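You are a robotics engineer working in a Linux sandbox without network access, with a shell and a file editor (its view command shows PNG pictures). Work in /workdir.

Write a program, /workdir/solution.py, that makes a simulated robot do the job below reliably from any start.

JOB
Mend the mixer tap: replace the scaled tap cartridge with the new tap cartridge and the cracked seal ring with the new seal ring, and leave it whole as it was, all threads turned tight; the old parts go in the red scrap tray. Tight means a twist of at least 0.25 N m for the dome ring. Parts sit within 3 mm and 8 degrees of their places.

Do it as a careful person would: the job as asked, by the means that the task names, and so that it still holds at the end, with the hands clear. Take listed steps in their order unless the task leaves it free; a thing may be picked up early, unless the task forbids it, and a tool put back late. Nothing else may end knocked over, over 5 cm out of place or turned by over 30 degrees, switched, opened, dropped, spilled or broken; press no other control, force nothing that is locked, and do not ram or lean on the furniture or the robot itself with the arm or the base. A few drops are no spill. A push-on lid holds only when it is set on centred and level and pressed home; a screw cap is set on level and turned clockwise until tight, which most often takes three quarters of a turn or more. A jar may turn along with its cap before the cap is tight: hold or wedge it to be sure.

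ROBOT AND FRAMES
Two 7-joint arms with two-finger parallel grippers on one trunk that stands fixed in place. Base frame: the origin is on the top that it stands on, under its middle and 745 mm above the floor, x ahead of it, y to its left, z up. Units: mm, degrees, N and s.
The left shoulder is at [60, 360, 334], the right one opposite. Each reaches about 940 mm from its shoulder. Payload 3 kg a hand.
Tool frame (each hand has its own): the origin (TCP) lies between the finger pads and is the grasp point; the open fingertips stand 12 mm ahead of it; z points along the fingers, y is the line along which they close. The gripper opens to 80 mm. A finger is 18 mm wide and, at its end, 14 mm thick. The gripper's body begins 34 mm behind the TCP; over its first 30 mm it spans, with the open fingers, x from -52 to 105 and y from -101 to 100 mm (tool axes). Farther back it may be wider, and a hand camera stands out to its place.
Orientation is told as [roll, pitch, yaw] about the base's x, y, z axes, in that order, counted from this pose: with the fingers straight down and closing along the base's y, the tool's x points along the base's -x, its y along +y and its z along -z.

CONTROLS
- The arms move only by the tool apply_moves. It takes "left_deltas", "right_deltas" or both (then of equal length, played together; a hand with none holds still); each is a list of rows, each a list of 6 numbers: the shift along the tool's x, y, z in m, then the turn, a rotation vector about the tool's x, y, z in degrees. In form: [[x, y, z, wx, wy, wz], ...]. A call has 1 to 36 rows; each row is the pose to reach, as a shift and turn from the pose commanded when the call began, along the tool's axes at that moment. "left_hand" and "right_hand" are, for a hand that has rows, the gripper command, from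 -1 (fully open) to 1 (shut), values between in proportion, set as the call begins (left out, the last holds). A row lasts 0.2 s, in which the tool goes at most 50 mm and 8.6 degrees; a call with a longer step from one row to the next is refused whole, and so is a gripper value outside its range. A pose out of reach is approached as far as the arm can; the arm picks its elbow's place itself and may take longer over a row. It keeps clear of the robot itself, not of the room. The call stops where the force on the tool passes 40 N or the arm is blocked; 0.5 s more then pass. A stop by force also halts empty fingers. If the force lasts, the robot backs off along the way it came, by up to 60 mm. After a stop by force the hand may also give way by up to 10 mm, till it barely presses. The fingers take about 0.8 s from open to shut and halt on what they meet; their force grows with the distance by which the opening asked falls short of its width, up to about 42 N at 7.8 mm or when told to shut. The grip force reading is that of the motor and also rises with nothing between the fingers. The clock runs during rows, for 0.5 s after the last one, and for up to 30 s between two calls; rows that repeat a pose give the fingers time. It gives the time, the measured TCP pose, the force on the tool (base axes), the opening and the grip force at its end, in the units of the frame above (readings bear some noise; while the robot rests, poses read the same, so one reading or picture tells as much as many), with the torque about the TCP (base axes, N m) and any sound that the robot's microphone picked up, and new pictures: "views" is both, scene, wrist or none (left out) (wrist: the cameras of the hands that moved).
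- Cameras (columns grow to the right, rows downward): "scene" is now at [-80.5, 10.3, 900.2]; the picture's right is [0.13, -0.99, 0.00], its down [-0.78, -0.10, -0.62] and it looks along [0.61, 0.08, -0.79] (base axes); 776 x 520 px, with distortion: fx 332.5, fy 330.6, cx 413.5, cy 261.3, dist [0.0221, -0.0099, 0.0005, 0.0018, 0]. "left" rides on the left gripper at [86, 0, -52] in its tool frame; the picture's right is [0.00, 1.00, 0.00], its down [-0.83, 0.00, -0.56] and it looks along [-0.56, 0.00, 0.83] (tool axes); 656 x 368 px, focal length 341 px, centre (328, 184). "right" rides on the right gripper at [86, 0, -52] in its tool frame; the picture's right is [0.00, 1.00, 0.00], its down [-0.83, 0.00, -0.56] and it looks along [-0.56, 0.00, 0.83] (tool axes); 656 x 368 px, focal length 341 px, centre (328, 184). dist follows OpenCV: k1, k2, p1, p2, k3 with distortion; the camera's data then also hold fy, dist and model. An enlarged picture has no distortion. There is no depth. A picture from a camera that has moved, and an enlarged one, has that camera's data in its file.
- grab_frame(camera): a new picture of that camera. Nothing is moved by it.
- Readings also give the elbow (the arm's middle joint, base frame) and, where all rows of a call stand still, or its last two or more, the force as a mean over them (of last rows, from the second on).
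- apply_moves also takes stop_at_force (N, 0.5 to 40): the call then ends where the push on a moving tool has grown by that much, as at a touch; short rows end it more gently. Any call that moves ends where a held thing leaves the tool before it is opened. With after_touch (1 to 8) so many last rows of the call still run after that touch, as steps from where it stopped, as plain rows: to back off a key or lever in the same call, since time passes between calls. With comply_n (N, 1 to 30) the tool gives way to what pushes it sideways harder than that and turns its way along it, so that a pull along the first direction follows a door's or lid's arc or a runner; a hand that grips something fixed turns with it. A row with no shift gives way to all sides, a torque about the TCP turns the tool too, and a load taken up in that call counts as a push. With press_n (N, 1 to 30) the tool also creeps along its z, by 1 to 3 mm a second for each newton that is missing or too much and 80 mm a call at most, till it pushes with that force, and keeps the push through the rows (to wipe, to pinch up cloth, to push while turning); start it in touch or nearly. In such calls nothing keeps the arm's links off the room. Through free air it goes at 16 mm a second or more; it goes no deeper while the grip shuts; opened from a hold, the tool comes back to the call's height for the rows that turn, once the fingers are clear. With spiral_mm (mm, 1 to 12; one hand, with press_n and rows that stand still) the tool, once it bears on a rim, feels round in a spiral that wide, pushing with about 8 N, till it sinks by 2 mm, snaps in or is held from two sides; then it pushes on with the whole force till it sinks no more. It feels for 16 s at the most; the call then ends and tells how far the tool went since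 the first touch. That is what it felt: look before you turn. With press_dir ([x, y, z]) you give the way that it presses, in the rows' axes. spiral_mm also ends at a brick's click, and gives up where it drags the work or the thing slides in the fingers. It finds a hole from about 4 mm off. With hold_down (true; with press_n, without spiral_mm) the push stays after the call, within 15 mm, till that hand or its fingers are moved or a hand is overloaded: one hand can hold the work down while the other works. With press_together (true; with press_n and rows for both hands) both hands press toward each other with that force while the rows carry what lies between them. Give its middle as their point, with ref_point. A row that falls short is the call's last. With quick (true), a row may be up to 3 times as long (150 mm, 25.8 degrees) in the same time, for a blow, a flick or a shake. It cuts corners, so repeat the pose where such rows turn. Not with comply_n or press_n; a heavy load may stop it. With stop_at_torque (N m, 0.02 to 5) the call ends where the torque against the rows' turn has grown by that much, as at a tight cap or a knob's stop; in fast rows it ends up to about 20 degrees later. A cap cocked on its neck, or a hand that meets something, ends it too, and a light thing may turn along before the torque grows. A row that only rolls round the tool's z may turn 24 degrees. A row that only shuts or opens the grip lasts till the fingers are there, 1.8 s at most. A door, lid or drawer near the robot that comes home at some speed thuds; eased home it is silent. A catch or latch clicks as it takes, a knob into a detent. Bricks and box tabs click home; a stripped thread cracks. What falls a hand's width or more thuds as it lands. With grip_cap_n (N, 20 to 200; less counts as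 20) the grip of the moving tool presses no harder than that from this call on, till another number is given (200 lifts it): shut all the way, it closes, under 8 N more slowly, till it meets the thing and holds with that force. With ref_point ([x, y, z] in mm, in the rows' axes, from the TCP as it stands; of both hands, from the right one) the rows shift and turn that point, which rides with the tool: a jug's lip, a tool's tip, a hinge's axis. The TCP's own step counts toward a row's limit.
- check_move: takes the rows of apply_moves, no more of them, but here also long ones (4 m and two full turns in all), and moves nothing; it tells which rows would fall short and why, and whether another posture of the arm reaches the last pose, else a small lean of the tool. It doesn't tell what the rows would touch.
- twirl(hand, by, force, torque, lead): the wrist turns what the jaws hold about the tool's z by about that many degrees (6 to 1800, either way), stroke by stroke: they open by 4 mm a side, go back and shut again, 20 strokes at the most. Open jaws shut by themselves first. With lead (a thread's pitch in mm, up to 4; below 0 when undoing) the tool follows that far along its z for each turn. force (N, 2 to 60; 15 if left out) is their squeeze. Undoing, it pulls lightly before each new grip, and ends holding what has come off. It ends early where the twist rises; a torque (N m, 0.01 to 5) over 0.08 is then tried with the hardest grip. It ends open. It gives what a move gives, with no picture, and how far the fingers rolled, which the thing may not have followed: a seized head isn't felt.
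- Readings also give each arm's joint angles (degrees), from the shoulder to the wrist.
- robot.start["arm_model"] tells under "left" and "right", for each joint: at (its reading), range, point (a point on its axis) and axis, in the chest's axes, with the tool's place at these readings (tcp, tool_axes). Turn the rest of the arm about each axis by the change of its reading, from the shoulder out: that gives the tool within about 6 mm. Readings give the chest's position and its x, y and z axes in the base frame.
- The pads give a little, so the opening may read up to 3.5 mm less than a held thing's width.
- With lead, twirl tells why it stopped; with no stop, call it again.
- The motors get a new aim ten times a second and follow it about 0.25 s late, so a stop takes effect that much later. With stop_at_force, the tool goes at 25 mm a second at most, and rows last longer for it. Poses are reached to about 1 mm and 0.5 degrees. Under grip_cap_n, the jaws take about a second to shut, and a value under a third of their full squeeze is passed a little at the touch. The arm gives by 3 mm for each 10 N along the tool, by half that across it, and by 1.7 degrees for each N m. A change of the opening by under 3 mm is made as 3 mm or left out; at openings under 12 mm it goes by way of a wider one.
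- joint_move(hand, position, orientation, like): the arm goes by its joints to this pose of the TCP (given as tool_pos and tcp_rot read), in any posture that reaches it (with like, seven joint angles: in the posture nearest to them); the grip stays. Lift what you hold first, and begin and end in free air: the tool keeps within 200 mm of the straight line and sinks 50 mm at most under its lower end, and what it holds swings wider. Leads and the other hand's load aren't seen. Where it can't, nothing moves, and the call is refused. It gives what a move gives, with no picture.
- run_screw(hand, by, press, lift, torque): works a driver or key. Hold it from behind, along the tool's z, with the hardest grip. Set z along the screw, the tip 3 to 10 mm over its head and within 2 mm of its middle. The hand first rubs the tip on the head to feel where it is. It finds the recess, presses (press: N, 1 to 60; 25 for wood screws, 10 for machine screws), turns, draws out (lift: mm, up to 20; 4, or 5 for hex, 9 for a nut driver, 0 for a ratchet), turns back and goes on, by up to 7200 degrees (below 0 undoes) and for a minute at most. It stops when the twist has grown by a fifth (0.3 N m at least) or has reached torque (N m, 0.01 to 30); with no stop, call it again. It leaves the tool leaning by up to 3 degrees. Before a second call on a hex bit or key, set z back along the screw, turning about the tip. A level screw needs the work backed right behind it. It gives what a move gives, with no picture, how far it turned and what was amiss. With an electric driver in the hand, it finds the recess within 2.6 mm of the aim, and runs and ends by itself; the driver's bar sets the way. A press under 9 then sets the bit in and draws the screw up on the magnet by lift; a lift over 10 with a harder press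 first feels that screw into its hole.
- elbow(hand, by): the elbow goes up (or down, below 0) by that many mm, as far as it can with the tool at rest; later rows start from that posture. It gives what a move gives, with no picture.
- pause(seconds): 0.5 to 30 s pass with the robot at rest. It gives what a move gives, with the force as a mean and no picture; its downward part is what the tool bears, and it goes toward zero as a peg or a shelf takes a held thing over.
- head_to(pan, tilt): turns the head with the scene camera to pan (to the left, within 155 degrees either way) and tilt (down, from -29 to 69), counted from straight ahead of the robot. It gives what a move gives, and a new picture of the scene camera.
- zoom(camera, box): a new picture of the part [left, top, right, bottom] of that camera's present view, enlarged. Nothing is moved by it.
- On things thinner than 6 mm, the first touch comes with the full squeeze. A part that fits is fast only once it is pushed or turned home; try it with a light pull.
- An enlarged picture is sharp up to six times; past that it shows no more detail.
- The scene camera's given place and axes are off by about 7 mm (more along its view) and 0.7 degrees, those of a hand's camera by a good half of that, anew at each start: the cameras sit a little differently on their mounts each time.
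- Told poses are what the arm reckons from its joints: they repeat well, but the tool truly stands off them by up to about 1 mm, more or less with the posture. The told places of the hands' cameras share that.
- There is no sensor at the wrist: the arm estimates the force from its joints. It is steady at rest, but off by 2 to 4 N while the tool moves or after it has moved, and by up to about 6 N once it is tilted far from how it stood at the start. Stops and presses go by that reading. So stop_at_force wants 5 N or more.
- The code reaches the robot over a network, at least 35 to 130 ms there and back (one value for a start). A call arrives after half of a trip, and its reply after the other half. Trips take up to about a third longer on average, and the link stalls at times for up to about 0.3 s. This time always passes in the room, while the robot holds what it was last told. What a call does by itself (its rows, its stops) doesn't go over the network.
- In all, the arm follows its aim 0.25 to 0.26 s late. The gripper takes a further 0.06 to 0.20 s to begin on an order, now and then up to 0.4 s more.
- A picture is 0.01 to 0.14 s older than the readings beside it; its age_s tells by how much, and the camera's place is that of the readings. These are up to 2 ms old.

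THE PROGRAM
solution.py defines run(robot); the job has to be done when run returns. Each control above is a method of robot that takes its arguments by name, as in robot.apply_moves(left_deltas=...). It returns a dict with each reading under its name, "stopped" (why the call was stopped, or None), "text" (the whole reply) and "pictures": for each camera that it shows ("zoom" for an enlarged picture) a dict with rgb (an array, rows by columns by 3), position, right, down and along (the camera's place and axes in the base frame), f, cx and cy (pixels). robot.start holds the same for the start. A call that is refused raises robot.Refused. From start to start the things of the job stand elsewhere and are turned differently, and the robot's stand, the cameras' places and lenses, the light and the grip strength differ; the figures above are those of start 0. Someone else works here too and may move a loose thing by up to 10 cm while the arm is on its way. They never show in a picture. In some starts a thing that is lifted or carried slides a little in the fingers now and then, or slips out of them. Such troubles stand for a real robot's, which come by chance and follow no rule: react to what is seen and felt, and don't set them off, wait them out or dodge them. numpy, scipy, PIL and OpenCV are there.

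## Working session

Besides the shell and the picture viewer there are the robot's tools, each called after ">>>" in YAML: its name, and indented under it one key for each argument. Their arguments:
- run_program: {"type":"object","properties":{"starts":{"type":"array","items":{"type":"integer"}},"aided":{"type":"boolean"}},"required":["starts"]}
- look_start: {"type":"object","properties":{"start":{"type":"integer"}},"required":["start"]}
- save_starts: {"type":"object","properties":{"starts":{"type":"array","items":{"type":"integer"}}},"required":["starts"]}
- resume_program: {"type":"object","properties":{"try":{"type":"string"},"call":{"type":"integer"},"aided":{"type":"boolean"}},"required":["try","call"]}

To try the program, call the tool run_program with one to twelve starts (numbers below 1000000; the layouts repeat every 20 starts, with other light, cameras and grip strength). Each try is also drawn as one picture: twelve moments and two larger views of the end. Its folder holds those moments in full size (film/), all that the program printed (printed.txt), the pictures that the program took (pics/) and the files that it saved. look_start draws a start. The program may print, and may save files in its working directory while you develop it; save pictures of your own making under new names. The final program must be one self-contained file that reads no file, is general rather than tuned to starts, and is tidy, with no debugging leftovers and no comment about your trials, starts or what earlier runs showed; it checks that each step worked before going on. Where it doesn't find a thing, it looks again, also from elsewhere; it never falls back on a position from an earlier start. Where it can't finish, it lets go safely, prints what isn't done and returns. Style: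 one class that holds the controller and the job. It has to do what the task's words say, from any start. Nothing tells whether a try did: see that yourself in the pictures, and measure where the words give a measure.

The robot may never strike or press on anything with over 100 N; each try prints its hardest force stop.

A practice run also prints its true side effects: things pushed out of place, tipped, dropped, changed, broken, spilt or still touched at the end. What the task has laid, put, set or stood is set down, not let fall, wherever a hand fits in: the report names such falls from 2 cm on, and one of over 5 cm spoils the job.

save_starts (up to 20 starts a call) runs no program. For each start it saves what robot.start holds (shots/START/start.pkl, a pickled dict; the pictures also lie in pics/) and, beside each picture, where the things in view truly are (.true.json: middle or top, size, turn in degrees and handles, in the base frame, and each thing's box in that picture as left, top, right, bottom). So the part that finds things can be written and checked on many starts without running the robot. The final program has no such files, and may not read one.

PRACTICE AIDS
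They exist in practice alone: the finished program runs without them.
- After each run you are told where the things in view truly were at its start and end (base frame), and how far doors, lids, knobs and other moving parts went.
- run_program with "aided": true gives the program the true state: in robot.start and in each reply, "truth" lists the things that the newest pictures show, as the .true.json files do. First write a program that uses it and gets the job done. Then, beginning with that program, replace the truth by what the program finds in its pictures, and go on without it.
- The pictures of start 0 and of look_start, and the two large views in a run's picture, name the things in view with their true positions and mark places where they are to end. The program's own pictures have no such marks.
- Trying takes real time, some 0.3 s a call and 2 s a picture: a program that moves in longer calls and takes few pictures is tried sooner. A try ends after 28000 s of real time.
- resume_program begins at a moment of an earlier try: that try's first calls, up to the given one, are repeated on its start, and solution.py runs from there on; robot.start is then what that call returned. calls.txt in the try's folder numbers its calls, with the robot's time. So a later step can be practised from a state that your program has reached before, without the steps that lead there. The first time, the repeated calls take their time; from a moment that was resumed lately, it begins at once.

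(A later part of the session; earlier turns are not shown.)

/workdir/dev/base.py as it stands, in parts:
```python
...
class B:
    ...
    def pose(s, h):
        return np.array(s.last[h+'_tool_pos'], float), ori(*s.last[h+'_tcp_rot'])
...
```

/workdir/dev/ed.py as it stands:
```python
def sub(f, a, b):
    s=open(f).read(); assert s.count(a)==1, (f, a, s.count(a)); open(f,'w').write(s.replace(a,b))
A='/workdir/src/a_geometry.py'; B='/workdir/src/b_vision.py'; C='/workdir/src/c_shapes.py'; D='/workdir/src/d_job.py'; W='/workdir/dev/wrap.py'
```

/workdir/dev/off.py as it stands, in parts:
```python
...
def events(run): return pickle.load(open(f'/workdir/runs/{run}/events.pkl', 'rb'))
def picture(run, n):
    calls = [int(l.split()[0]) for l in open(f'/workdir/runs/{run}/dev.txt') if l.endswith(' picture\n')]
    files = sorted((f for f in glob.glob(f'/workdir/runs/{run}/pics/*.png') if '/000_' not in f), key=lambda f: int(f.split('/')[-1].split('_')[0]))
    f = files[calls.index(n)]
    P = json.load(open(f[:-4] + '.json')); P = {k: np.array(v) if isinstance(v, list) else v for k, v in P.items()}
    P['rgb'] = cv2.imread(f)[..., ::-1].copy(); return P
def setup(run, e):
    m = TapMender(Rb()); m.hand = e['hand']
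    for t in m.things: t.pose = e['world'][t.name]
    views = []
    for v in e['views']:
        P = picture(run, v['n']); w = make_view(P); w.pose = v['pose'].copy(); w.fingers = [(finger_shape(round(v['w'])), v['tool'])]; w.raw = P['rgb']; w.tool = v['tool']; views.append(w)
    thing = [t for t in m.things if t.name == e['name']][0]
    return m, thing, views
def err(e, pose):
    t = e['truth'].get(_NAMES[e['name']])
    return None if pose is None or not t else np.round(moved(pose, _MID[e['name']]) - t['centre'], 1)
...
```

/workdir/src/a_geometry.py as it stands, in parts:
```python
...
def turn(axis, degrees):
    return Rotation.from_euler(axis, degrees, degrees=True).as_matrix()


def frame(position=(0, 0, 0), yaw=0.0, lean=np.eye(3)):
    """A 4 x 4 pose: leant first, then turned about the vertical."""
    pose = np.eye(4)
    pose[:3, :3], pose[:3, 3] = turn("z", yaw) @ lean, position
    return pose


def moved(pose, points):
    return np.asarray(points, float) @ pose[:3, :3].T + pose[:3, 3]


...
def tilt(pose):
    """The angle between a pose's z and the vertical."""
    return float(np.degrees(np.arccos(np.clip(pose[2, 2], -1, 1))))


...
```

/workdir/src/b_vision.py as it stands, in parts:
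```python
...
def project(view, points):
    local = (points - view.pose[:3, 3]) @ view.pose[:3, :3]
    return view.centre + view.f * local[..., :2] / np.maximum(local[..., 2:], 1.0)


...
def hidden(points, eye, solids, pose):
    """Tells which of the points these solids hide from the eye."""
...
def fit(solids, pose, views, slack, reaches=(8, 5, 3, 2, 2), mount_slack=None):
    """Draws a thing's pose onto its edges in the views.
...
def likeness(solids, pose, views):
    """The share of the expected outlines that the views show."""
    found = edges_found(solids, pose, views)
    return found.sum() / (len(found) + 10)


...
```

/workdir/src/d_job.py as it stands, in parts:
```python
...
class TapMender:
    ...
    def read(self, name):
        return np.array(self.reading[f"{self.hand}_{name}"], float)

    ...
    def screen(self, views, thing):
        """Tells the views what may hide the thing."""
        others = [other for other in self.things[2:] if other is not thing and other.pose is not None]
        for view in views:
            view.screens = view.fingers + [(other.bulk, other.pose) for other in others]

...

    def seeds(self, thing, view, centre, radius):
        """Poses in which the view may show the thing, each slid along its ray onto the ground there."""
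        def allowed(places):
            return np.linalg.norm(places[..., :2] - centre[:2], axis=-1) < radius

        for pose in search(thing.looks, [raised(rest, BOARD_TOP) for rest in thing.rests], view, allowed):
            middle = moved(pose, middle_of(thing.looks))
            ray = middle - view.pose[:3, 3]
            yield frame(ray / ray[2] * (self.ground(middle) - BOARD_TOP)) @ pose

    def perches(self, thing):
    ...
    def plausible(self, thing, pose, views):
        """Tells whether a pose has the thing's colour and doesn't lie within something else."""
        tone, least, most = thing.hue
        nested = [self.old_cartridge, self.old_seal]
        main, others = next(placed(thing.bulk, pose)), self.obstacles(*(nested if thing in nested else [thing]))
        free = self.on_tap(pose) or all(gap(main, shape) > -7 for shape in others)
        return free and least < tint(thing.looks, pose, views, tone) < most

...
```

```bash
cd /workdir; head -8 runs/053_start22/dev.txt | sed -E 's/ d\[[^]]*\]//' | cut -c1-200;  grep -v 'picture' runs/053_start22/dev.txt | sed -E 's/ d\[.*-> / /; s/F \[.*J/J/' | cut -c1-150 | awk '/# recover/{f=1} f' | head -130
```

```text
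    1 t398.9 l n1  -> [560.0, 520.1, 399.8] [0.0, 0.0, 0.0] F [-0.1, -0.7, 0.9] T 0.08 w 79.9 g 0.1 J [-5, -6, -12, 116, -2, 70, -17] E 657   
    2 t401.8 r n14  -> [581.3, 66.2, 221.6] [0.0, -0.1, 54.3] F [0.2, 0.8, 0.3] T -0.13 w 79.9 g 0.0 J [164, -73, -92, 91, -73, 87, 20] E 421   SHORT
    3 t402.6 r n4  -> [582.8, 65.3, 244.3] [0.0, -0.2, 53.8] F [0.5, 0.3, -0.4] T -0.08 w 79.9 g 0.1 J [164, -70, -92, 90, -70, 88, 19] E 438   SHORT
    4 joint_move {'hand': 'right', 'position': [560.0, -520.0, 400.0], 'orientation': [0, 0, 0], 'like': [0, 0, 0, 115, 0, 70, 0]} -> [560.1, -520.2, 399.9] J [-7, -6, -11, 116, -1, 70, -17] E 657
    5 t412.5 r n15  -> [430.8, 19.9, 300.6] [0.2, 0.3, -44.2] F [0.9, 0.5, -0.7] T 0.06 w 79.9 g 0.0 J [13, -1, 32, 125, 1, 56, 89] E 651   
    6 picture
    7 t415.7 r n12  -> [431.6, 20.3, 300.7] [-0.1, 0.0, 46.0] F [0.9, 1.1, 1.0] T 0.06 w 79.9 g 0.0 J [15, -1, 31, 124, 0, 56, -1] E 651   
    8 picture
# recover dome ring (call 20 t433.4)
    21 t437.9 r n16 [329.6, 9.0, 224.3] [0.0, -0.2, 69.0] J [39, -7, 15, 144, 3, 42, -17] E 657   
    23 t440.9 r n12 [329.6, 9.2, 224.8] [-0.1, 0.2, 158.8] J [44, -6, 10, 144, 1, 43, -106] E 657   
  spot [2.7s] dome ring: None like 
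    25 t446.4 r n11 [336.7, 18.2, 239.5] [-0.1, -0.2, -125.9] J [48, -6, 6, 140, 1, 46, -181] E 657   
    27 t449.6 r n13 [336.3, 17.7, 239.7] [0.0, -0.2, 143.8] J [42, -6, 12, 141, 2, 46, -92] E 657   
    29 t452.6 r n12 [335.8, 17.7, 240.0] [-0.3, 0.1, 53.5] J [36, -6, 18, 141, 2, 46, -1] E 657   
    31 t455.7 r n12 [336.2, 17.6, 239.8] [0.1, 0.0, -36.2] J [30, -7, 24, 141, 4, 46, 87] E 657   
  spot [9.1s] dome ring: None like 
    33 t466.1 r n3 [432.7, 19.9, 300.4] [-0.2, 0.2, -44.3] J [25, -1, 20, 124, 0, 57, 90] E 651   
    35 t469.1 r n12 [432.3, 20.9, 300.3] [-0.1, -0.2, 46.0] J [26, -1, 20, 124, 0, 56, 0] E 651   
    37 t472.1 r n12 [432.3, 20.9, 299.9] [0.1, -0.2, 135.9] J [26, -1, 20, 124, 0, 56, -91] E 651   
    39 t475.2 r n12 [432.3, 20.0, 300.0] [0.0, 0.0, -134.4] J [26, -1, 19, 124, 0, 56, -180] E 651   
  spot [8.7s] dome ring: None like 
    41 t485.4 r n4 [530.8, 119.7, 299.8] [0.0, -0.2, -134.5] J [33, 24, 15, 91, -7, 66, -176] E 590   
    43 t488.4 r n12 [531.2, 119.0, 300.1] [-0.2, 0.4, 135.1] J [42, 23, 5, 92, -2, 65, -88] E 592   
    45 t491.5 r n12 [530.8, 119.5, 300.1] [-0.1, 0.0, 45.6] J [52, 23, -8, 91, 3, 66, -2] E 592   
    47 t494.8 r n13 [531.2, 119.3, 300.4] [0.1, 0.0, -44.7] J [63, 24, -21, 91, 9, 66, 85] E 590   
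  spot [8.4s] dome ring: p [993.0, 150.8, 25.8] yaw -3.3 tilt 90.4 | err [802.3, 176.8, 8.7] true yaw -163.0 tilt 158 like [0.0, 0.0, 0.4, 0.57]
    49 t507.2 r n17 [560.2, -520.1, 400.1] [0.4, -0.1, 0.2] J [43, -12, -57, 115, -10, 72, -10] E 653   
    50 t508.0 r n1 [560.3, -520.2, 400.2] [0.2, -0.1, 0.1] J [43, -12, -57, 116, -10, 71, -10] E 653   
    51 joint_move {'hand': 'right', 'position': [560.0, -520.0, 400.0], 'orientation': [0, 0, 0], 'like': [0, 0, 0, 115, 0, 70, 0]} -> [560.0, -519.7,
    52 t513.7 l n14 [436.2, 16.0, 299.3] [0.0, 0.1, 47.6] J [13, -5, 29, 129, 3, 56, 88] E 655   
    54 t516.8 l n12 [437.0, 16.2, 299.9] [0.1, 0.0, -42.6] J [17, -5, 25, 129, 2, 56, -2] E 655   
    56 t519.8 l n12 [436.9, 16.3, 299.7] [0.0, 0.1, -132.6] J [21, -5, 21, 129, 2, 56, -92] E 655   
    58 t522.8 l n12 [436.9, 16.4, 300.2] [0.0, 0.2, 137.8] J [24, -5, 18, 129, 2, 55, -181] E 655   
    60 t524.4 l n3 [432.3, 19.7, 199.7] [0.1, 0.0, 137.4] J [24, 4, 18, 135, -2, 41, -179] E 644   
    62 t527.7 l n13 [432.5, 20.2, 199.9] [0.0, -0.1, -132.3] J [27, 4, 15, 136, -1, 41, -89] E 644   
    64 t530.7 l n12 [432.6, 20.0, 199.9] [0.1, 0.0, -42.1] J [30, 4, 12, 136, -1, 41, 1] E 644   
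    66 t533.8 l n12 [432.3, 20.1, 200.0] [0.1, -0.2, 47.6] J [33, 4, 10, 136, -1, 41, 91] E 644   
  calibrate [1.3s] p [432.2, 20.2, 0.0] yaw 45.1 tilt 0.0 | err [1.1, -0.6, 0.0] true yaw 45.0 tilt 0 like 0.67 mount [-1.3, -1.4, 3.2]
    68 t538.1 l n11 [833.8, 171.9, 105.8] [0.1, 0.2, 1.4] J [11, 67, 6, 46, -6, 68, 17] E 383   
    70 t541.9 l n12 [833.7, 172.6, 105.2] [0.0, 0.1, -88.6] J [6, 68, 17, 46, -17, 68, -70] E 382   
  spot [2.8s] dome ring: p [924.1, 252.4, 23.4] yaw 18.6 tilt 89.7 | err [737.9, 279.1, 6.5] true yaw -163.0 tilt 158 like [0.51, 0.07]
    72 t546.0 l n2 [848.0, 248.9, 102.8] [-0.2, -0.3, -83.0] J [0, 68, 16, 46, -16, 68, -70] E 381   
    74 t549.0 l n12 [847.9, 249.0, 103.2] [-0.1, -0.3, 7.0] J [6, 66, 3, 48, -3, 66, 16] E 389   
  spot [4.3s] dome ring: p [986.8, 129.6, 21.9] yaw -40.9 tilt 94.4 | err [789.0, 158.5, 4.0] true yaw -163.0 tilt 158 like [0.43, 0.48]
    76 t554.6 l n3 [829.0, 156.0, 101.4] [0.4, 0.0, 0.2] J [13, 67, 4, 46, -5, 67, 17] E 384   
    78 t557.9 l n13 [828.6, 156.2, 101.8] [0.0, -0.1, -90.0] J [7, 67, 16, 47, -16, 67, -70] E 383   
  spot [2.5s] dome ring: p [914.0, 237.8, 24.1] yaw 19.1 tilt 89.6 | err [728.0, 264.5, 7.1] true yaw -163.0 tilt 158 like [0.58, 0.1]
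    80 t564.6 l n14 [561.0, 519.5, 400.0] [-0.1, -0.1, 0.0] J [-19, -6, 1, 116, 0, 70, -18] E 657   
    81 t568.8 r n14 [416.7, 5.1, 302.0] [0.3, 0.1, -44.4] J [11, -6, 34, 129, 4, 56, 87] E 655   
    83 t572.8 r n13 [416.7, 6.2, 301.9] [0.4, -0.2, 45.5] J [16, -5, 29, 128, 3, 56, -2] E 655   
    85 t576.0 r n13 [416.1, 6.1, 301.1] [-0.1, 0.0, 136.1] J [20, -5, 25, 128, 2, 56, -92] E 655   
    87 t579.1 r n12 [416.0, 6.0, 300.8] [-0.1, 0.2, -134.1] J [24, -5, 21, 129, 2, 56, -182] E 655   
  spot [9.4s] dome ring: p [435.4, 18.1, 49.5] yaw 0.2 tilt 179.2 | err [245.2, 56.2, 20.5] true yaw -163.0 tilt 158 like [0.47, 0.36, 0.48, 0.28]
    89 t591.5 r n11 [432.7, 19.9, 105.0] [0.1, 0.1, 150.4] J [31, 20, 14, 131, -10, 30, -98] E 604   
    91 t594.6 r n12 [432.4, 20.3, 105.1] [0.1, -0.1, 60.5] J [45, 19, 0, 131, 0, 30, -15] E 605   
  refit_tap [0.1s] p [432.4, 20.6, 0.0] yaw 45.3 tilt 0.0 | err [1.3, -0.1, 0.0] true yaw 45.0 tilt 0 like 0.45
  spot [4.6s] dome ring: p [290.9, -5.4, 37.7] yaw -0.3 tilt 90.0 | err [100.8, 20.6, 20.7] true yaw -163.0 tilt 158 like [0.39, 0.0]
    93 t601.5 r n8 [290.2, -21.7, 117.8] [-0.1, 0.1, 70.5] J [49, 2, 6, 155, -1, 23, -14] E 646   
    95 t604.7 r n13 [290.9, -21.6, 117.4] [0.0, 0.2, 160.7] J [44, 3, 11, 155, -2, 23, -104] E 646   
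  spot [3.5s] dome ring: None like 
  !! recover: the dome ring is not to be seen
# free_hand (call 96 t604.7)
    97 t610.0 r n6 [290.4, -21.8, 169.6] [0.0, 0.2, 160.5] J [44, -7, 12, 154, 2, 32, -106] E 657   
# recover dome ring (call 97 t610.0)
    98 t612.4 r n9 [432.7, 21.3, 300.2] [-0.1, -0.2, -134.1] J [42, 0, 4, 124, 0, 57, -180] E 651   
    100 t615.6 r n13 [432.9, 20.9, 299.7] [0.1, -0.1, 135.5] J [40, 0, 5, 124, 0, 56, -90] E 651   
    102 t618.7 r n12 [432.9, 20.8, 300.1] [0.0, -0.1, 45.5] J [39, -1, 7, 124, 0, 56, 0] E 651   
    104 t621.7 r n12 [432.2, 20.8, 299.9] [0.2, -0.1, -44.5] J [37, -1, 8, 124, 0, 56, 90] E 651   
  spot [10.0s] dome ring: None like 
    106 t633.1 r n4 [530.6, 120.5, 299.8] [-0.3, 0.0, -44.3] J [44, 24, 2, 91, -1, 66, 90] E 591   
    108 t636.1 r n12 [530.5, 120.4, 299.8] [-0.2, 0.0, 45.9] J [34, 24, 14, 91, -6, 66, 4] E 590   
    110 t639.1 r n12 [530.9, 120.0, 300.1] [0.0, -0.2, 135.7] J [23, 26, 27, 91, -12, 66, -83] E 587   
    112 t642.2 r n12 [531.0, 120.2, 299.9] [0.1, 0.1, -134.4] J [12, 29, 41, 91, -20, 68, -168] E 580   
  spot [9.1s] dome ring: p [993.2, 151.1, 24.9] yaw -3.3 tilt 90.3 | err [802.5, 177.1, 7.8] true yaw -163.0 tilt 158 like [0.56, 0.35, 0.0, 0.0]
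    114 t656.5 r n22 [551.1, -334.4, 370.5] [0.0, -0.2, 65.4] J [-17, -12, 19, 125, 4, 66, -66] E 659   
    115 t659.0 r n9 [559.5, -520.3, 399.8] [0.1, 0.2, 0.1] J [-29, -6, 11, 116, 1, 71, -19] E 657   
    116 t663.3 l n14 [832.3, 175.7, 103.8] [0.0, 0.2, 1.3] J [8, 66, 10, 48, -10, 67, 18] E 389   
    118 t667.0 l n12 [832.7, 173.7, 103.4] [0.0, 0.0, -88.6] J [4, 68, 21, 47, -21, 68, -68] E 383   
  spot [2.3s] dome ring: p [927.1, 256.8, 26.0] yaw 18.3 tilt 89.6 | err [740.9, 283.4, 9.0] true yaw -163.0 tilt 158 like [0.57, 0.05]
    120 t670.6 l n3 [848.0, 252.9, 105.8] [0.0, 0.0, -82.7] J [-2, 67, 20, 47, -20, 68, -69] E 384   
    122 t673.6 l n12 [848.4, 253.0, 105.4] [0.0, 0.2, 7.3] J [4, 66, 7, 46, -7, 68, 17] E 385   
  spot [3.5s] dome ring: p [1007.6, 161.4, 24.0] yaw -45.0 tilt 88.8 | err [809.1, 190.9, 7.3] true yaw -163.0 tilt 158 like [0.59, 0.37]
    124 t678.2 l n2 [836.6, 185.4, 103.8] [0.4, -0.3, 2.5] J [9, 66, 7, 48, -8, 67, 18] E 387   
    126 t681.4 l n13 [836.3, 186.2, 104.3] [0.2, 0.2, -87.8] J [4, 67, 19, 47, -19, 68, -69] E 384   
  spot [2.5s] dome ring: p [897.0, 211.3, 27.8] yaw -44.8 tilt 91.5 | err [698.6, 240.8, 10.4] true yaw -163.0 tilt 158 like [0.2, 0.51]
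    128 t687.6 l n14 [559.8, 519.9, 400.0] [-0.1, 0.1, 0.0] J [-28, -6, 10, 116, 1, 71, -19] E 657   
    129 t691.7 r n14 [419.4, 4.6, 299.7] [-0.1, 0.0, -44.6] J [-18, -9, 62, 128, 9, 56, 83] E 652   
    131 t695.0 r n13 [417.8, 5.6, 299.1] [0.1, -0.1, 45.9] J [-7, -7, 51, 128, 6, 56, -5] E 654   
    133 t698.1 r n12 [416.7, 5.1, 299.8] [-0.3, 0.0, 135.7] J [2, -6, 43, 129, 5, 55, -94] E 655   
    135 t701.5 r n13 [417.4, 4.8, 300.6] [0.3, 0.2, -134.1] J [9, -5, 36, 129, 4, 56, -183] E 655   
  spot [10.2s] dome ring: p [431.1, 23.1, 49.4] yaw 0.6 tilt 178.4 | err [240.9, 60.9, 20.4] true yaw -163.0 tilt 158 like [0.48, 0.38, 0.54, 0.47]
    137 t714.6 r n11 [432.9, 20.3, 104.6] [0.1, 0.1, 150.3] J [16, 22, 28, 130, -20, 32, -90] E 599   
    139 t718.4 r n12 [432.4, 20.7, 105.1] [0.2, 0.1, 60.8] J [31, 20, 14, 131, -9, 30, -9] E 603   
  refit_tap [0.1s] p [432.2, 20.6, 0.0] yaw 44.6 tilt 0.0 | err [1.0, -0.4, 0.0] true yaw 45.0 tilt 0 like 0.43
  spot [4.8s] dome ring: p [292.2, -4.6, 37.8] yaw -0.7 tilt 90.0 | err [102.0, 21.4, 20.8] true yaw -163.0 tilt 158 like [0.38, 0.0]
    141 t725.5 r n8 [290.8, -20.0, 118.1] [-0.1, 0.0, 70.5] J [34, 3, 22, 154, -3, 23, -13] E 646   
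    143 t728.8 r n13 [291.6, -20.7, 117.5] [0.0, 0.1, 160.7] J [28, 3, 27, 154, -4, 23, -102] E 646   
  spot [4.1s] dome ring: p [431.5, 21.0, 85.3] yaw 44.7 tilt 0.0 | err [241.5, 59.0, 80.3] true yaw -163.0 tilt 158 like [0.48, 0.0]
    145 t734.3 r n4 [432.6, 20.5, 164.5] [0.2, 0.0, 150.7] J [24, 13, 21, 130, -8, 38, -100] E 625   
    147 t737.5 r n13 [432.5, 20.5, 164.8] [0.1, -0.1, 60.3] J [34, 12, 11, 131, -4, 37, -12] E 626   
  refit_tap [0.1s] p [432.3, 20.7, 0.0] yaw 45.1 tilt 0.0 | err [1.2, -0.1, -0.0] true yaw 45.0 tilt 0 like 0.49
  spot [4.1s] dome ring: p [548.1, 95.4, 39.1] yaw 45.3 tilt 86.0 | err [366.6, 124.9, 22.9] true yaw -163.0 tilt 158 like [0.06, 0.72]
  !! recover: the dome ring is not to be seen
# free_hand (call 148 t737.5)
    149 t742.6 r n1 [432.2, 20.3, 170.2] [0.1, -0.1, 60.5] J [34, 11, 12, 131, -4, 38, -12] E 628   
# recover dome ring (call 149 t742.6)
    150 t746.0 r n14 [431.8, 20.9, 300.3] [-0.1, 0.0, -44.6] J [37, -1, 8, 124, 0, 56, 90] E 651   
    152 t749.2 r n13 [432.0, 21.2, 299.2] [0.0, 0.2, 45.9] J [37, 0, 9, 124, 0, 57, 0] E 651   
    154 t752.3 r n12 [432.4, 21.3, 299.6] [0.2, 0.0, 135.9] J [36, 0, 10, 124, 0, 57, -90] E 651   
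    156 t755.3 r n12 [432.3, 21.0, 300.1] [0.1, 0.2, -134.5] J [36, -1, 10, 124, 0, 56, -180] E 651   
  spot [9.9s] dome ring: None like 
    158 t766.6 r n4 [531.5, 119.9, 300.6] [0.1, 0.0, -134.5] J [37, 24, 10, 91, -5, 66, -177] E 591   
    160 t769.7 r n12 [531.2, 119.9, 300.6] [0.0, -0.2, 135.4] J [47, 23, -2, 91, 1, 66, -91] E 592   
    162 t772.7 r n12 [531.4, 119.6, 300.1] [0.0, -0.2, 45.4] J [55, 24, -12, 91, 5, 65, -3] E 591   
    164 t775.7 r n12 [530.9, 119.0, 299.6] [0.0, 0.1, -44.7] J [66, 25, -25, 91, 11, 66, 83] E 588   
  spot [8.6s] dome ring: p [994.4, 150.4, 25.3] yaw -3.3 tilt 90.3 | err [803.7, 176.4, 8.2] true yaw -163.0 tilt 158 like [0.0, 0.0, 0.3, 0.56]
    166 t788.5 r n17 [560.8, -519.6, 400.7] [0.2, 0.1, 0.3] J [50, -14, -63, 115, -13, 72, -8] E 650   
    167 t789.2 r n1 [561.0, -519.8, 400.5] [0.0, 0.0, 0.1] J [50, -14, -63, 115, -13, 72, -8] E 650   
    168 joint_move {'hand': 'right', 'position': [560.0, -520.0, 400.0], 'orientation': [0, 0, 0], 'like': [0, 0, 0, 115, 0, 70, 0]} -> [559.8, -519.7
    169 t795.8 l n14 [835.5, 174.7, 105.3] [0.0, -0.2, 1.7] J [7, 67, 14, 46, -14, 68, 20] E 383   
    171 t799.8 l n13 [835.0, 173.8, 105.9] [0.0, 0.1, -88.7] J [3, 69, 24, 45, -24, 70, -68] E 377   
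  spot [2.7s] dome ring: p [926.5, 254.2, 23.7] yaw 18.4 tilt 89.7 | err [740.3, 280.8, 6.7] true yaw -163.0 tilt 158 like [0.59, 0.03]
    173 t803.6 l n2 [849.4, 252.3, 103.7] [0.0, 0.0, -82.9] J [-2, 69, 22, 46, -22, 69, -68] E 378   
    175 t806.7 l n12 [848.4, 250.0, 103.1] [-0.2, 0.0, 7.4] J [2, 67, 13, 47, -13, 67, 20] E 384   
  spot [4.2s] dome ring: p [985.7, 132.5, 23.2] yaw -32.6 tilt 91.3 | err [789.3, 160.4, 5.9] true yaw -163.0 tilt 158 like [0.06, 0.58]
    177 t812.1 l n3 [829.8, 158.1, 102.6] [0.2, 0.0, 0.3] J [8, 67, 14, 47, -14, 68, 20] E 383   
    179 t815.3 l n13 [830.4, 157.3, 103.4] [0.1, 0.2, -89.9] J [4, 69, 24, 46, -25, 69, -68] E 377   
  spot [2.9s] dome ring: p [917.6, 240.4, 23.6] yaw 19.0 tilt 89.6 | err [731.5, 267.1, 6.7] true yaw -163.0 tilt 158 like [0.58, 0.02]
    181 t821.7 l n14 [559.4, 521.1, 400.0] [-0.2, -0.2, 0.0] J [-34, -7, 15, 116, 2, 70, -19] E 657   
    182 t825.8 r n14 [417.8, 5.1, 300.1] [-0.1, -0.2, -44.3] J [11, -5, 34, 128, 3, 56, 88] E 655   
    184 t829.8 r n13 [416.1, 5.9, 299.7] [0.1, 0.0, 45.8] J [16, -5, 30, 129, 3, 56, -2] E 655   
    186 t832.9 r n12 [416.0, 5.7, 300.0] [-0.2, 0.2, 135.8] J [20, -5, 25, 129, 2, 55, -92] E 655   
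    188 t836.0 r n12 [415.8, 5.5, 299.5] [0.1, 0.2, -134.3] J [24, -5, 21, 129, 2, 55, -181] E 655   
  spot [9.3s] dome ring: p [-66.1, -18.7, 22.2] yaw 0.8 tilt 92.0 | err [-256.0, 7.3, 4.8] true yaw -163.0 tilt 158 like [0.0, 0.0, 0.42, 0.27]
    190 t849.0 r n18 [16.5, -9.9, 252.3] [0.0, 0.3, -142.3] J [60, -35, 39, 159, 27, 53, -141] E 629   SHORT
  !! recover: the arm fell short
# free_hand (call 190 t849.0)
```

View /workdir/runs/053_start22/film.png

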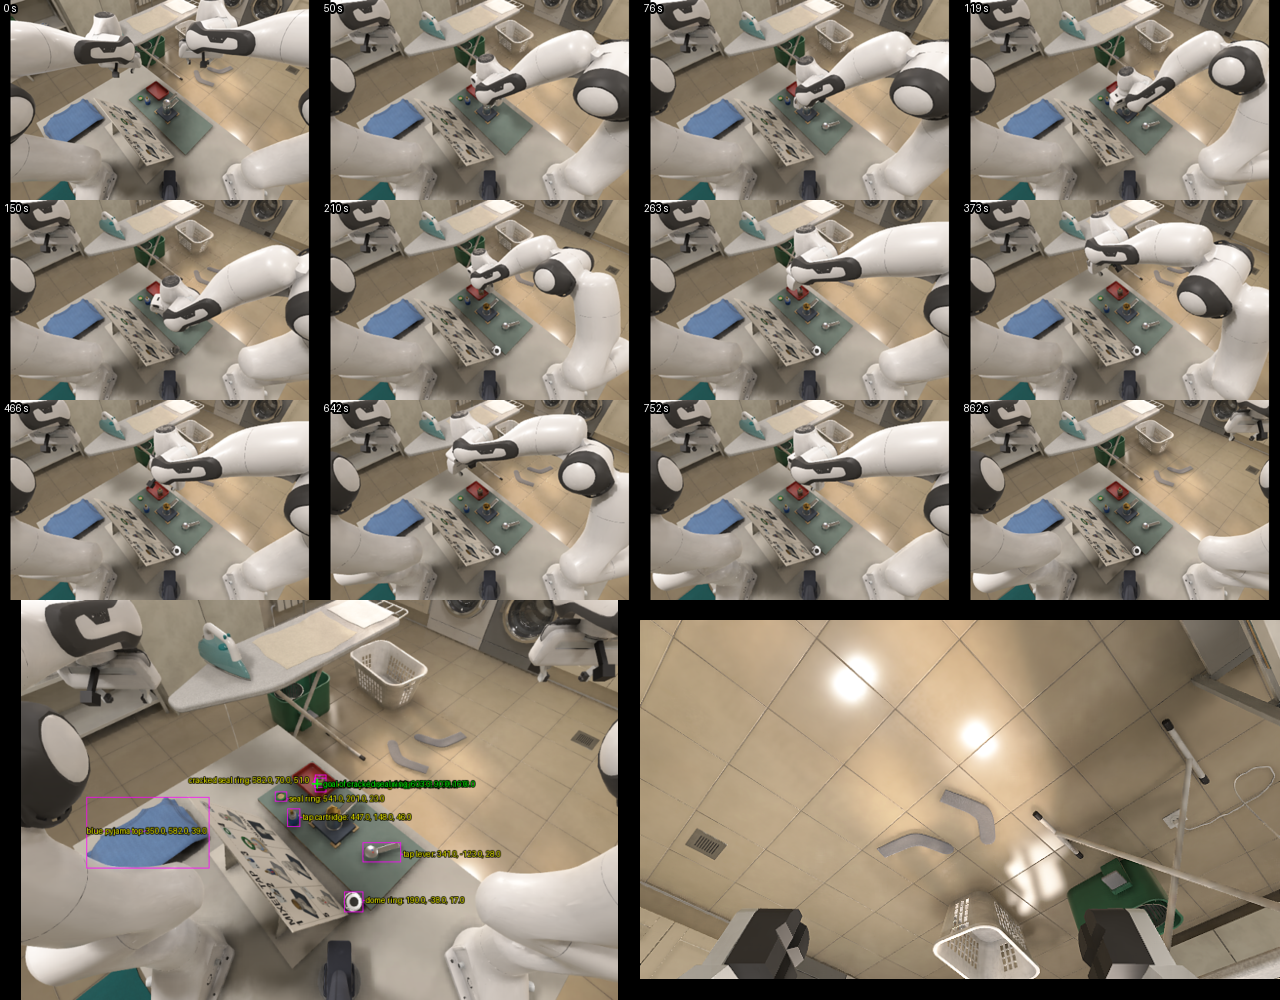

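```bash
cd /workdir/dev; cat lib.py; cat > t8.py <<'E'
exec(open('off.py').read())
run='053_start22'
ev=[e for e in events(run) if e['kind']=='spot' and e['name']=='dome ring']
e=ev[1]; m,t,views=setup(run,e)
c=np.array(e['truth']['dome ring']['centre']); print(c, e['truth']['dome ring'])
ims=[]
for e in (ev[0],ev[1],ev[2]):
    m,t,views=setup(run,e)
    for v in views:
        p=project(v,c[None])[0]
        if 20<p[0]<636 and 20<p[1]<348:
            im=cv2.getRectSubPix(v.raw,(100,100),(float(p[0]),float(p[1]))); ims.append(cv2.resize(im,(300,300),interpolation=cv2.INTER_CUBIC)); print(p.round())
cv2.imwrite('/workdir/v.png',np.hstack(ims)[...,::-1])
E
python3 t8.py
```

```text
import glob, sys
from data import *
def src(*names):
    return ''.join(open(f).read() for f in sorted(glob.glob('/workdir/src/*.py')) if f.split('/')[-1][0] in names[0])
def draw(view, things, rgb=None, k=2, crop=None):
    im = cv2.resize(np.clip(view.rgb*115, 0, 255).astype(np.uint8) if rgb is None else rgb, None, fx=k, fy=k, interpolation=cv2.INTER_CUBIC)
    allp = []
    for solids, pose in things:
        pts, n, t = outline(solids, pose, view)
        if not len(pts): continue
        px = project(view, moved(pose, pts)); off, cl = edge_offsets(view, px, n, t, 2); allp.append(px)
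        for p, o, c in zip(px, off, cl):
            q = ((p + .5)*k - .5); cv2.circle(im, (int(q[0]*16), int(q[1]*16)), 14, (0, 255, 0) if abs(o) < 1 and c > .5 else (255, 0, 255), -1, cv2.LINE_AA, 4)
    if crop and not allp: return im[:2*crop, :2*crop].copy()
    if crop and allp:
        c = (np.concatenate(allp).mean(0)*k).astype(int); im = cv2.copyMakeBorder(im, crop, crop, crop, crop, 0)[c[1]:c[1]+2*crop, c[0]:c[0]+2*crop]
    return np.ascontiguousarray(im)
def undist(P):
    P=dict(P); K=np.array([[P['f'],0,P['cx']-.5],[0,P['fy'],P['cy']-.5],[0,0,1]]); N=K.copy(); N[1,1]=P['f']
    P['rgb']=cv2.undistort(P['rgb'],K,np.array(P['dist'],float),None,N); return P
[190. -38.  17.] {'name': 'dome ring', 'centre': [190.0, -38.0, 17.0], 'size': [49.0, 49.0, 24.0], 'yaw': -163.0, 'tilt': 158, 'foot_top_z': [-6.0, 41.0]}
[422. 205.]
[238. 207.]
[463. 169.]
[506. 177.]
[220. 227.]
```

View /workdir/v.png

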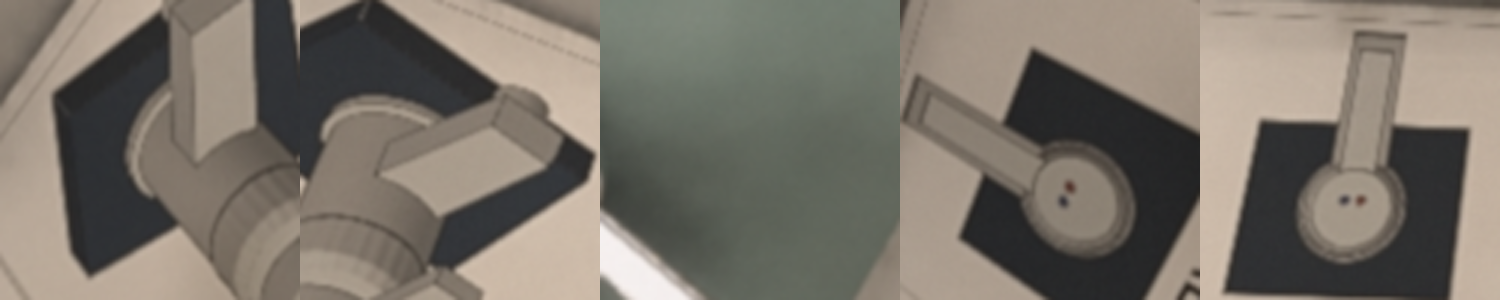

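```bash
cd /workdir; ls runs/053_start22/pics/*.png | wc -l; grep -c ' picture$' runs/053_start22/dev.txt; ls runs/053_start22/pics/*.png | head -5; ls runs/053_start22/pics/*.png | tail -2;  grep ' picture$' runs/053_start22/dev.txt | head -3; grep ' picture$' runs/053_start22/dev.txt | tail -2
```

```text
87
86
runs/053_start22/pics/280_right.png
runs/053_start22/pics/286_right.png
runs/053_start22/pics/289_right.png
runs/053_start22/pics/291_right.png
runs/053_start22/pics/293_right.png
runs/053_start22/pics/480_right.png
runs/053_start22/pics/482_right.png
    6 picture
    8 picture
    10 picture
    187 picture
    189 picture
```

```bash
cd /workdir/dev; python3 - <<'E'
from ed import *
sub('/workdir/dev/off.py', "f = files[calls.index(n)]", "f = files[calls.index(n) + len(files) - len(calls)]")
E
python3 t8.py
```

```text
[190. -38.  17.] {'name': 'dome ring', 'centre': [190.0, -38.0, 17.0], 'size': [49.0, 49.0, 24.0], 'yaw': -163.0, 'tilt': 158, 'foot_top_z': [-6.0, 41.0]}
[422. 205.]
[238. 207.]
[463. 169.]
[506. 177.]
[220. 227.]
```

View /workdir/v.png

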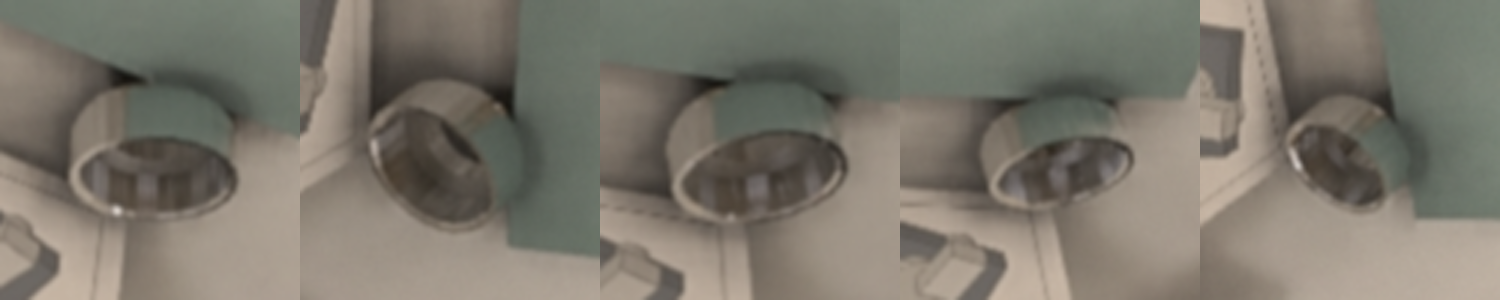

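```bash
cd /workdir/dev; python3 - <<'E'
from ed import *
sub(D,'''        def allowed(places):
            return np.linalg.norm(places[..., :2] - centre[:2], axis=-1) < radius

''','''        def allowed(places):
            near = (np.linalg.norm(places[..., :2] - centre[:2], axis=-1) < radius) & self.at_hand(places)
            for other in (self.leaflet, self.tap):
                if other is not thing and other.pose is not None:
                    near[near] = ~hidden(places[near], view.pose[:3, 3], other.bulk, other.pose)
            return near

''')
sub(D,'''    def seeds(self, thing, view, centre, radius):''','''    def at_hand(self, places):
        """Tells which places lie on the board or on the table close to it, ahead of the robot."""
        x, y, _ = np.moveaxis(moved(np.linalg.inv(self.board.pose), places), -1, 0)
        return (np.abs(x) < 400) & (y > -200) & (y < 400) & (places[..., 0] > 120)

    def seeds(self, thing, view, centre, radius):''')
sub(D,'''        return free and least < tint''','''        return free and self.at_hand(pose[:3, 3]) and least < tint''')
E
cat > t9.py <<'E'
exec(open('off.py').read())
run='053_start22'
ev=[e for e in events(run) if e['kind']=='spot' and e['name']=='dome ring']
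for e in ev[:3]:
    m,t,views=setup(run,e); m.screen(views,t); t.rests=t.rests[:2]
    print('event',len(views))
    t0=time.time()
    for v in views:
        for s in m.seeds(t,v,m.tap.pose[:3,3],450):
            p=fit(t.looks,s,views,[5,5,4,4,4,8],(12,8,5,3,2,2)); sc=likeness(t.looks,p,views)
            if np.linalg.norm(err(e,s))<40 or sc>0.3: print('  ',err(e,s),'->',err(e,p),round(tilt(p)),round(sc,2),m.plausible(t,p,views))
    print(time.time()-t0)
    c=np.array(e['truth']['dome ring']['centre'])
    for yaw in range(0,360,45):
        s=frame(c,yaw,turn('x',158))@frame((0,0,-12)); p=fit(t.looks,s,views,[5,5,4,4,4,8],(12,8,5,3,2,2)); print('   T',yaw,err(e,p),round(tilt(p)),round(likeness(t.looks,p,views),2),m.plausible(t,p,views))
E
python3 t9.py
```

```text
event 2
   [395.3  73.5  11.1] -> [394.6  74.7  11. ] 179 0.33 False
   [337.5 227.6   7. ] -> [341.1 223.2   5.9] 1 0.34 False
   [-9.3 -5.5 -5. ] -> [-8.  -2.2 -5.6] 1 0.34 True
   [ 6.8  0.6 -5. ] -> [ 7.3 -1.  -4.5] 178 0.25 False
   [-8.9  0.2 -5. ] -> [-6.9  0.4 -6.5] 179 0.31 True
   [ 85.3 149.6  -5. ] -> [ 85.3 149.6  -5. ] 0 0.52 False
1.1212701797485352
   T 0 [-0.6 -1.  -0.2] 159 0.5 True
   T 45 [ 0.4 -0.7  0.3] 158 0.64 True
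   T 90 [ 1.5 -0.  -1.2] 159 0.49 True
   T 135 [ 1.9  1.5 -0.6] 160 0.26 True
   T 180 [ 3.  -0.3 -1.9] 159 0.31 True
   T 225 [ 3.6  0.9 -1.9] 158 0.25 True
   T 270 [ 1.  -0.2 -0.7] 157 0.34 True
   T 315 [ 3.  -3.5 -1.3] 158 0.36 True
event 4
   [-6.4 -6.9 -5. ] -> [-6.9 -5.3 -5.6] 2 0.34 True
   [-4.9  3.1 -5. ] -> [-3.   0.3 -2.3] 172 0.35 True
   [-5.2 11.4 -5. ] -> [-2.7 11.2 -6. ] 2 0.27 True
   [-11.6   3.1  -5. ] -> [-5.4  0.3 -5.4] 173 0.34 True
   [-7.2  0.1 -5. ] -> [-6.5 -4.8 -4.9] 3 0.34 True
   [ 7.5 -1.2 -5. ] -> [ 4.4 -1.3 -4. ] 176 0.24 False
   [395.   71.3  11.1] -> [393.7  75.2  11.7] 179 0.33 False
   [335.9 226.9   7. ] -> [335.7 228.3   7.8] 3 0.35 False
   [384.6 112.2  11.1] -> [388.2 111.6  11.8] 1 0.3 False
   [397.4  75.8  11.1] -> [396.9  76.2  10. ] 180 0.32 False
   [357.9 117.3  11.1] -> [357.7 114.8   9.7] 180 0.32 False
2.9626119136810303
   T 0 [ 0. -1.  0.] 158 0.58 True
   T 45 [ 0.4 -0.8  0.2] 158 0.61 True
   T 90 [ 1.  -0.4 -0.3] 157 0.5 True
   T 135 [ 1.5  0.1 -1.3] 162 0.29 True
   T 180 [ 2.  -0.9 -1.5] 159 0.29 True
   T 225 [ 2.1  2.6 -1.3] 158 0.32 True
   T 270 [-0.3  0.3 -4. ] 159 0.34 True
   T 315 [-0.2 -2.  -4.1] 157 0.37 True
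event 4
   [397.   74.   11.1] -> [399.1  76.2  10. ] 179 0.37 False
   [259.8 191.7   7. ] -> [258.4 189.7  11.4] 0 0.33 True
   [395.5  72.   11.1] -> [398.8  76.2  10.3] 179 0.36 False
   [-9.1 -6.2 -5. ] -> [-9.7 -5.3 -6. ] 2 0.41 True
   [-6.9  4.  -5. ] -> [-5.7  0.3 -6.2] 175 0.33 True
   [235.3 471.8  -5. ] -> [233.4 469.3  -7.4] 179 0.31 True
   [-7.9 -9.4 -5. ] -> [-9.5 -5.4 -5.9] 2 0.4 True
   [-7.9 -0.4 -5. ] -> [-5.9  0.1 -6.5] 175 0.33 True
   [ 7.1  4.  -5. ] -> [ 7.2 -0.9 -4.4] 177 0.28 False
   [ 1.8  9.9 -5. ] -> [-0.1 10.7 -4. ] 0 0.38 True
2.896483898162842
   T 0 [-0.  -1.1  0.4] 158 0.54 True
   T 45 [ 1.2 -1.   0.1] 156 0.58 True
   T 90 [ 1.9 -0.  -1.1] 159 0.48 True
   T 135 [ 2.3  2.  -1.2] 162 0.27 True
   T 180 [ 2.4 -0.6 -1.4] 160 0.3 True
   T 225 [ 4.6  2.3 -2.4] 159 0.3 True
   T 270 [ 2.1 -0.4 -3.5] 160 0.33 True
   T 315 [ 3.3 -2.2 -3. ] 157 0.29 False
```

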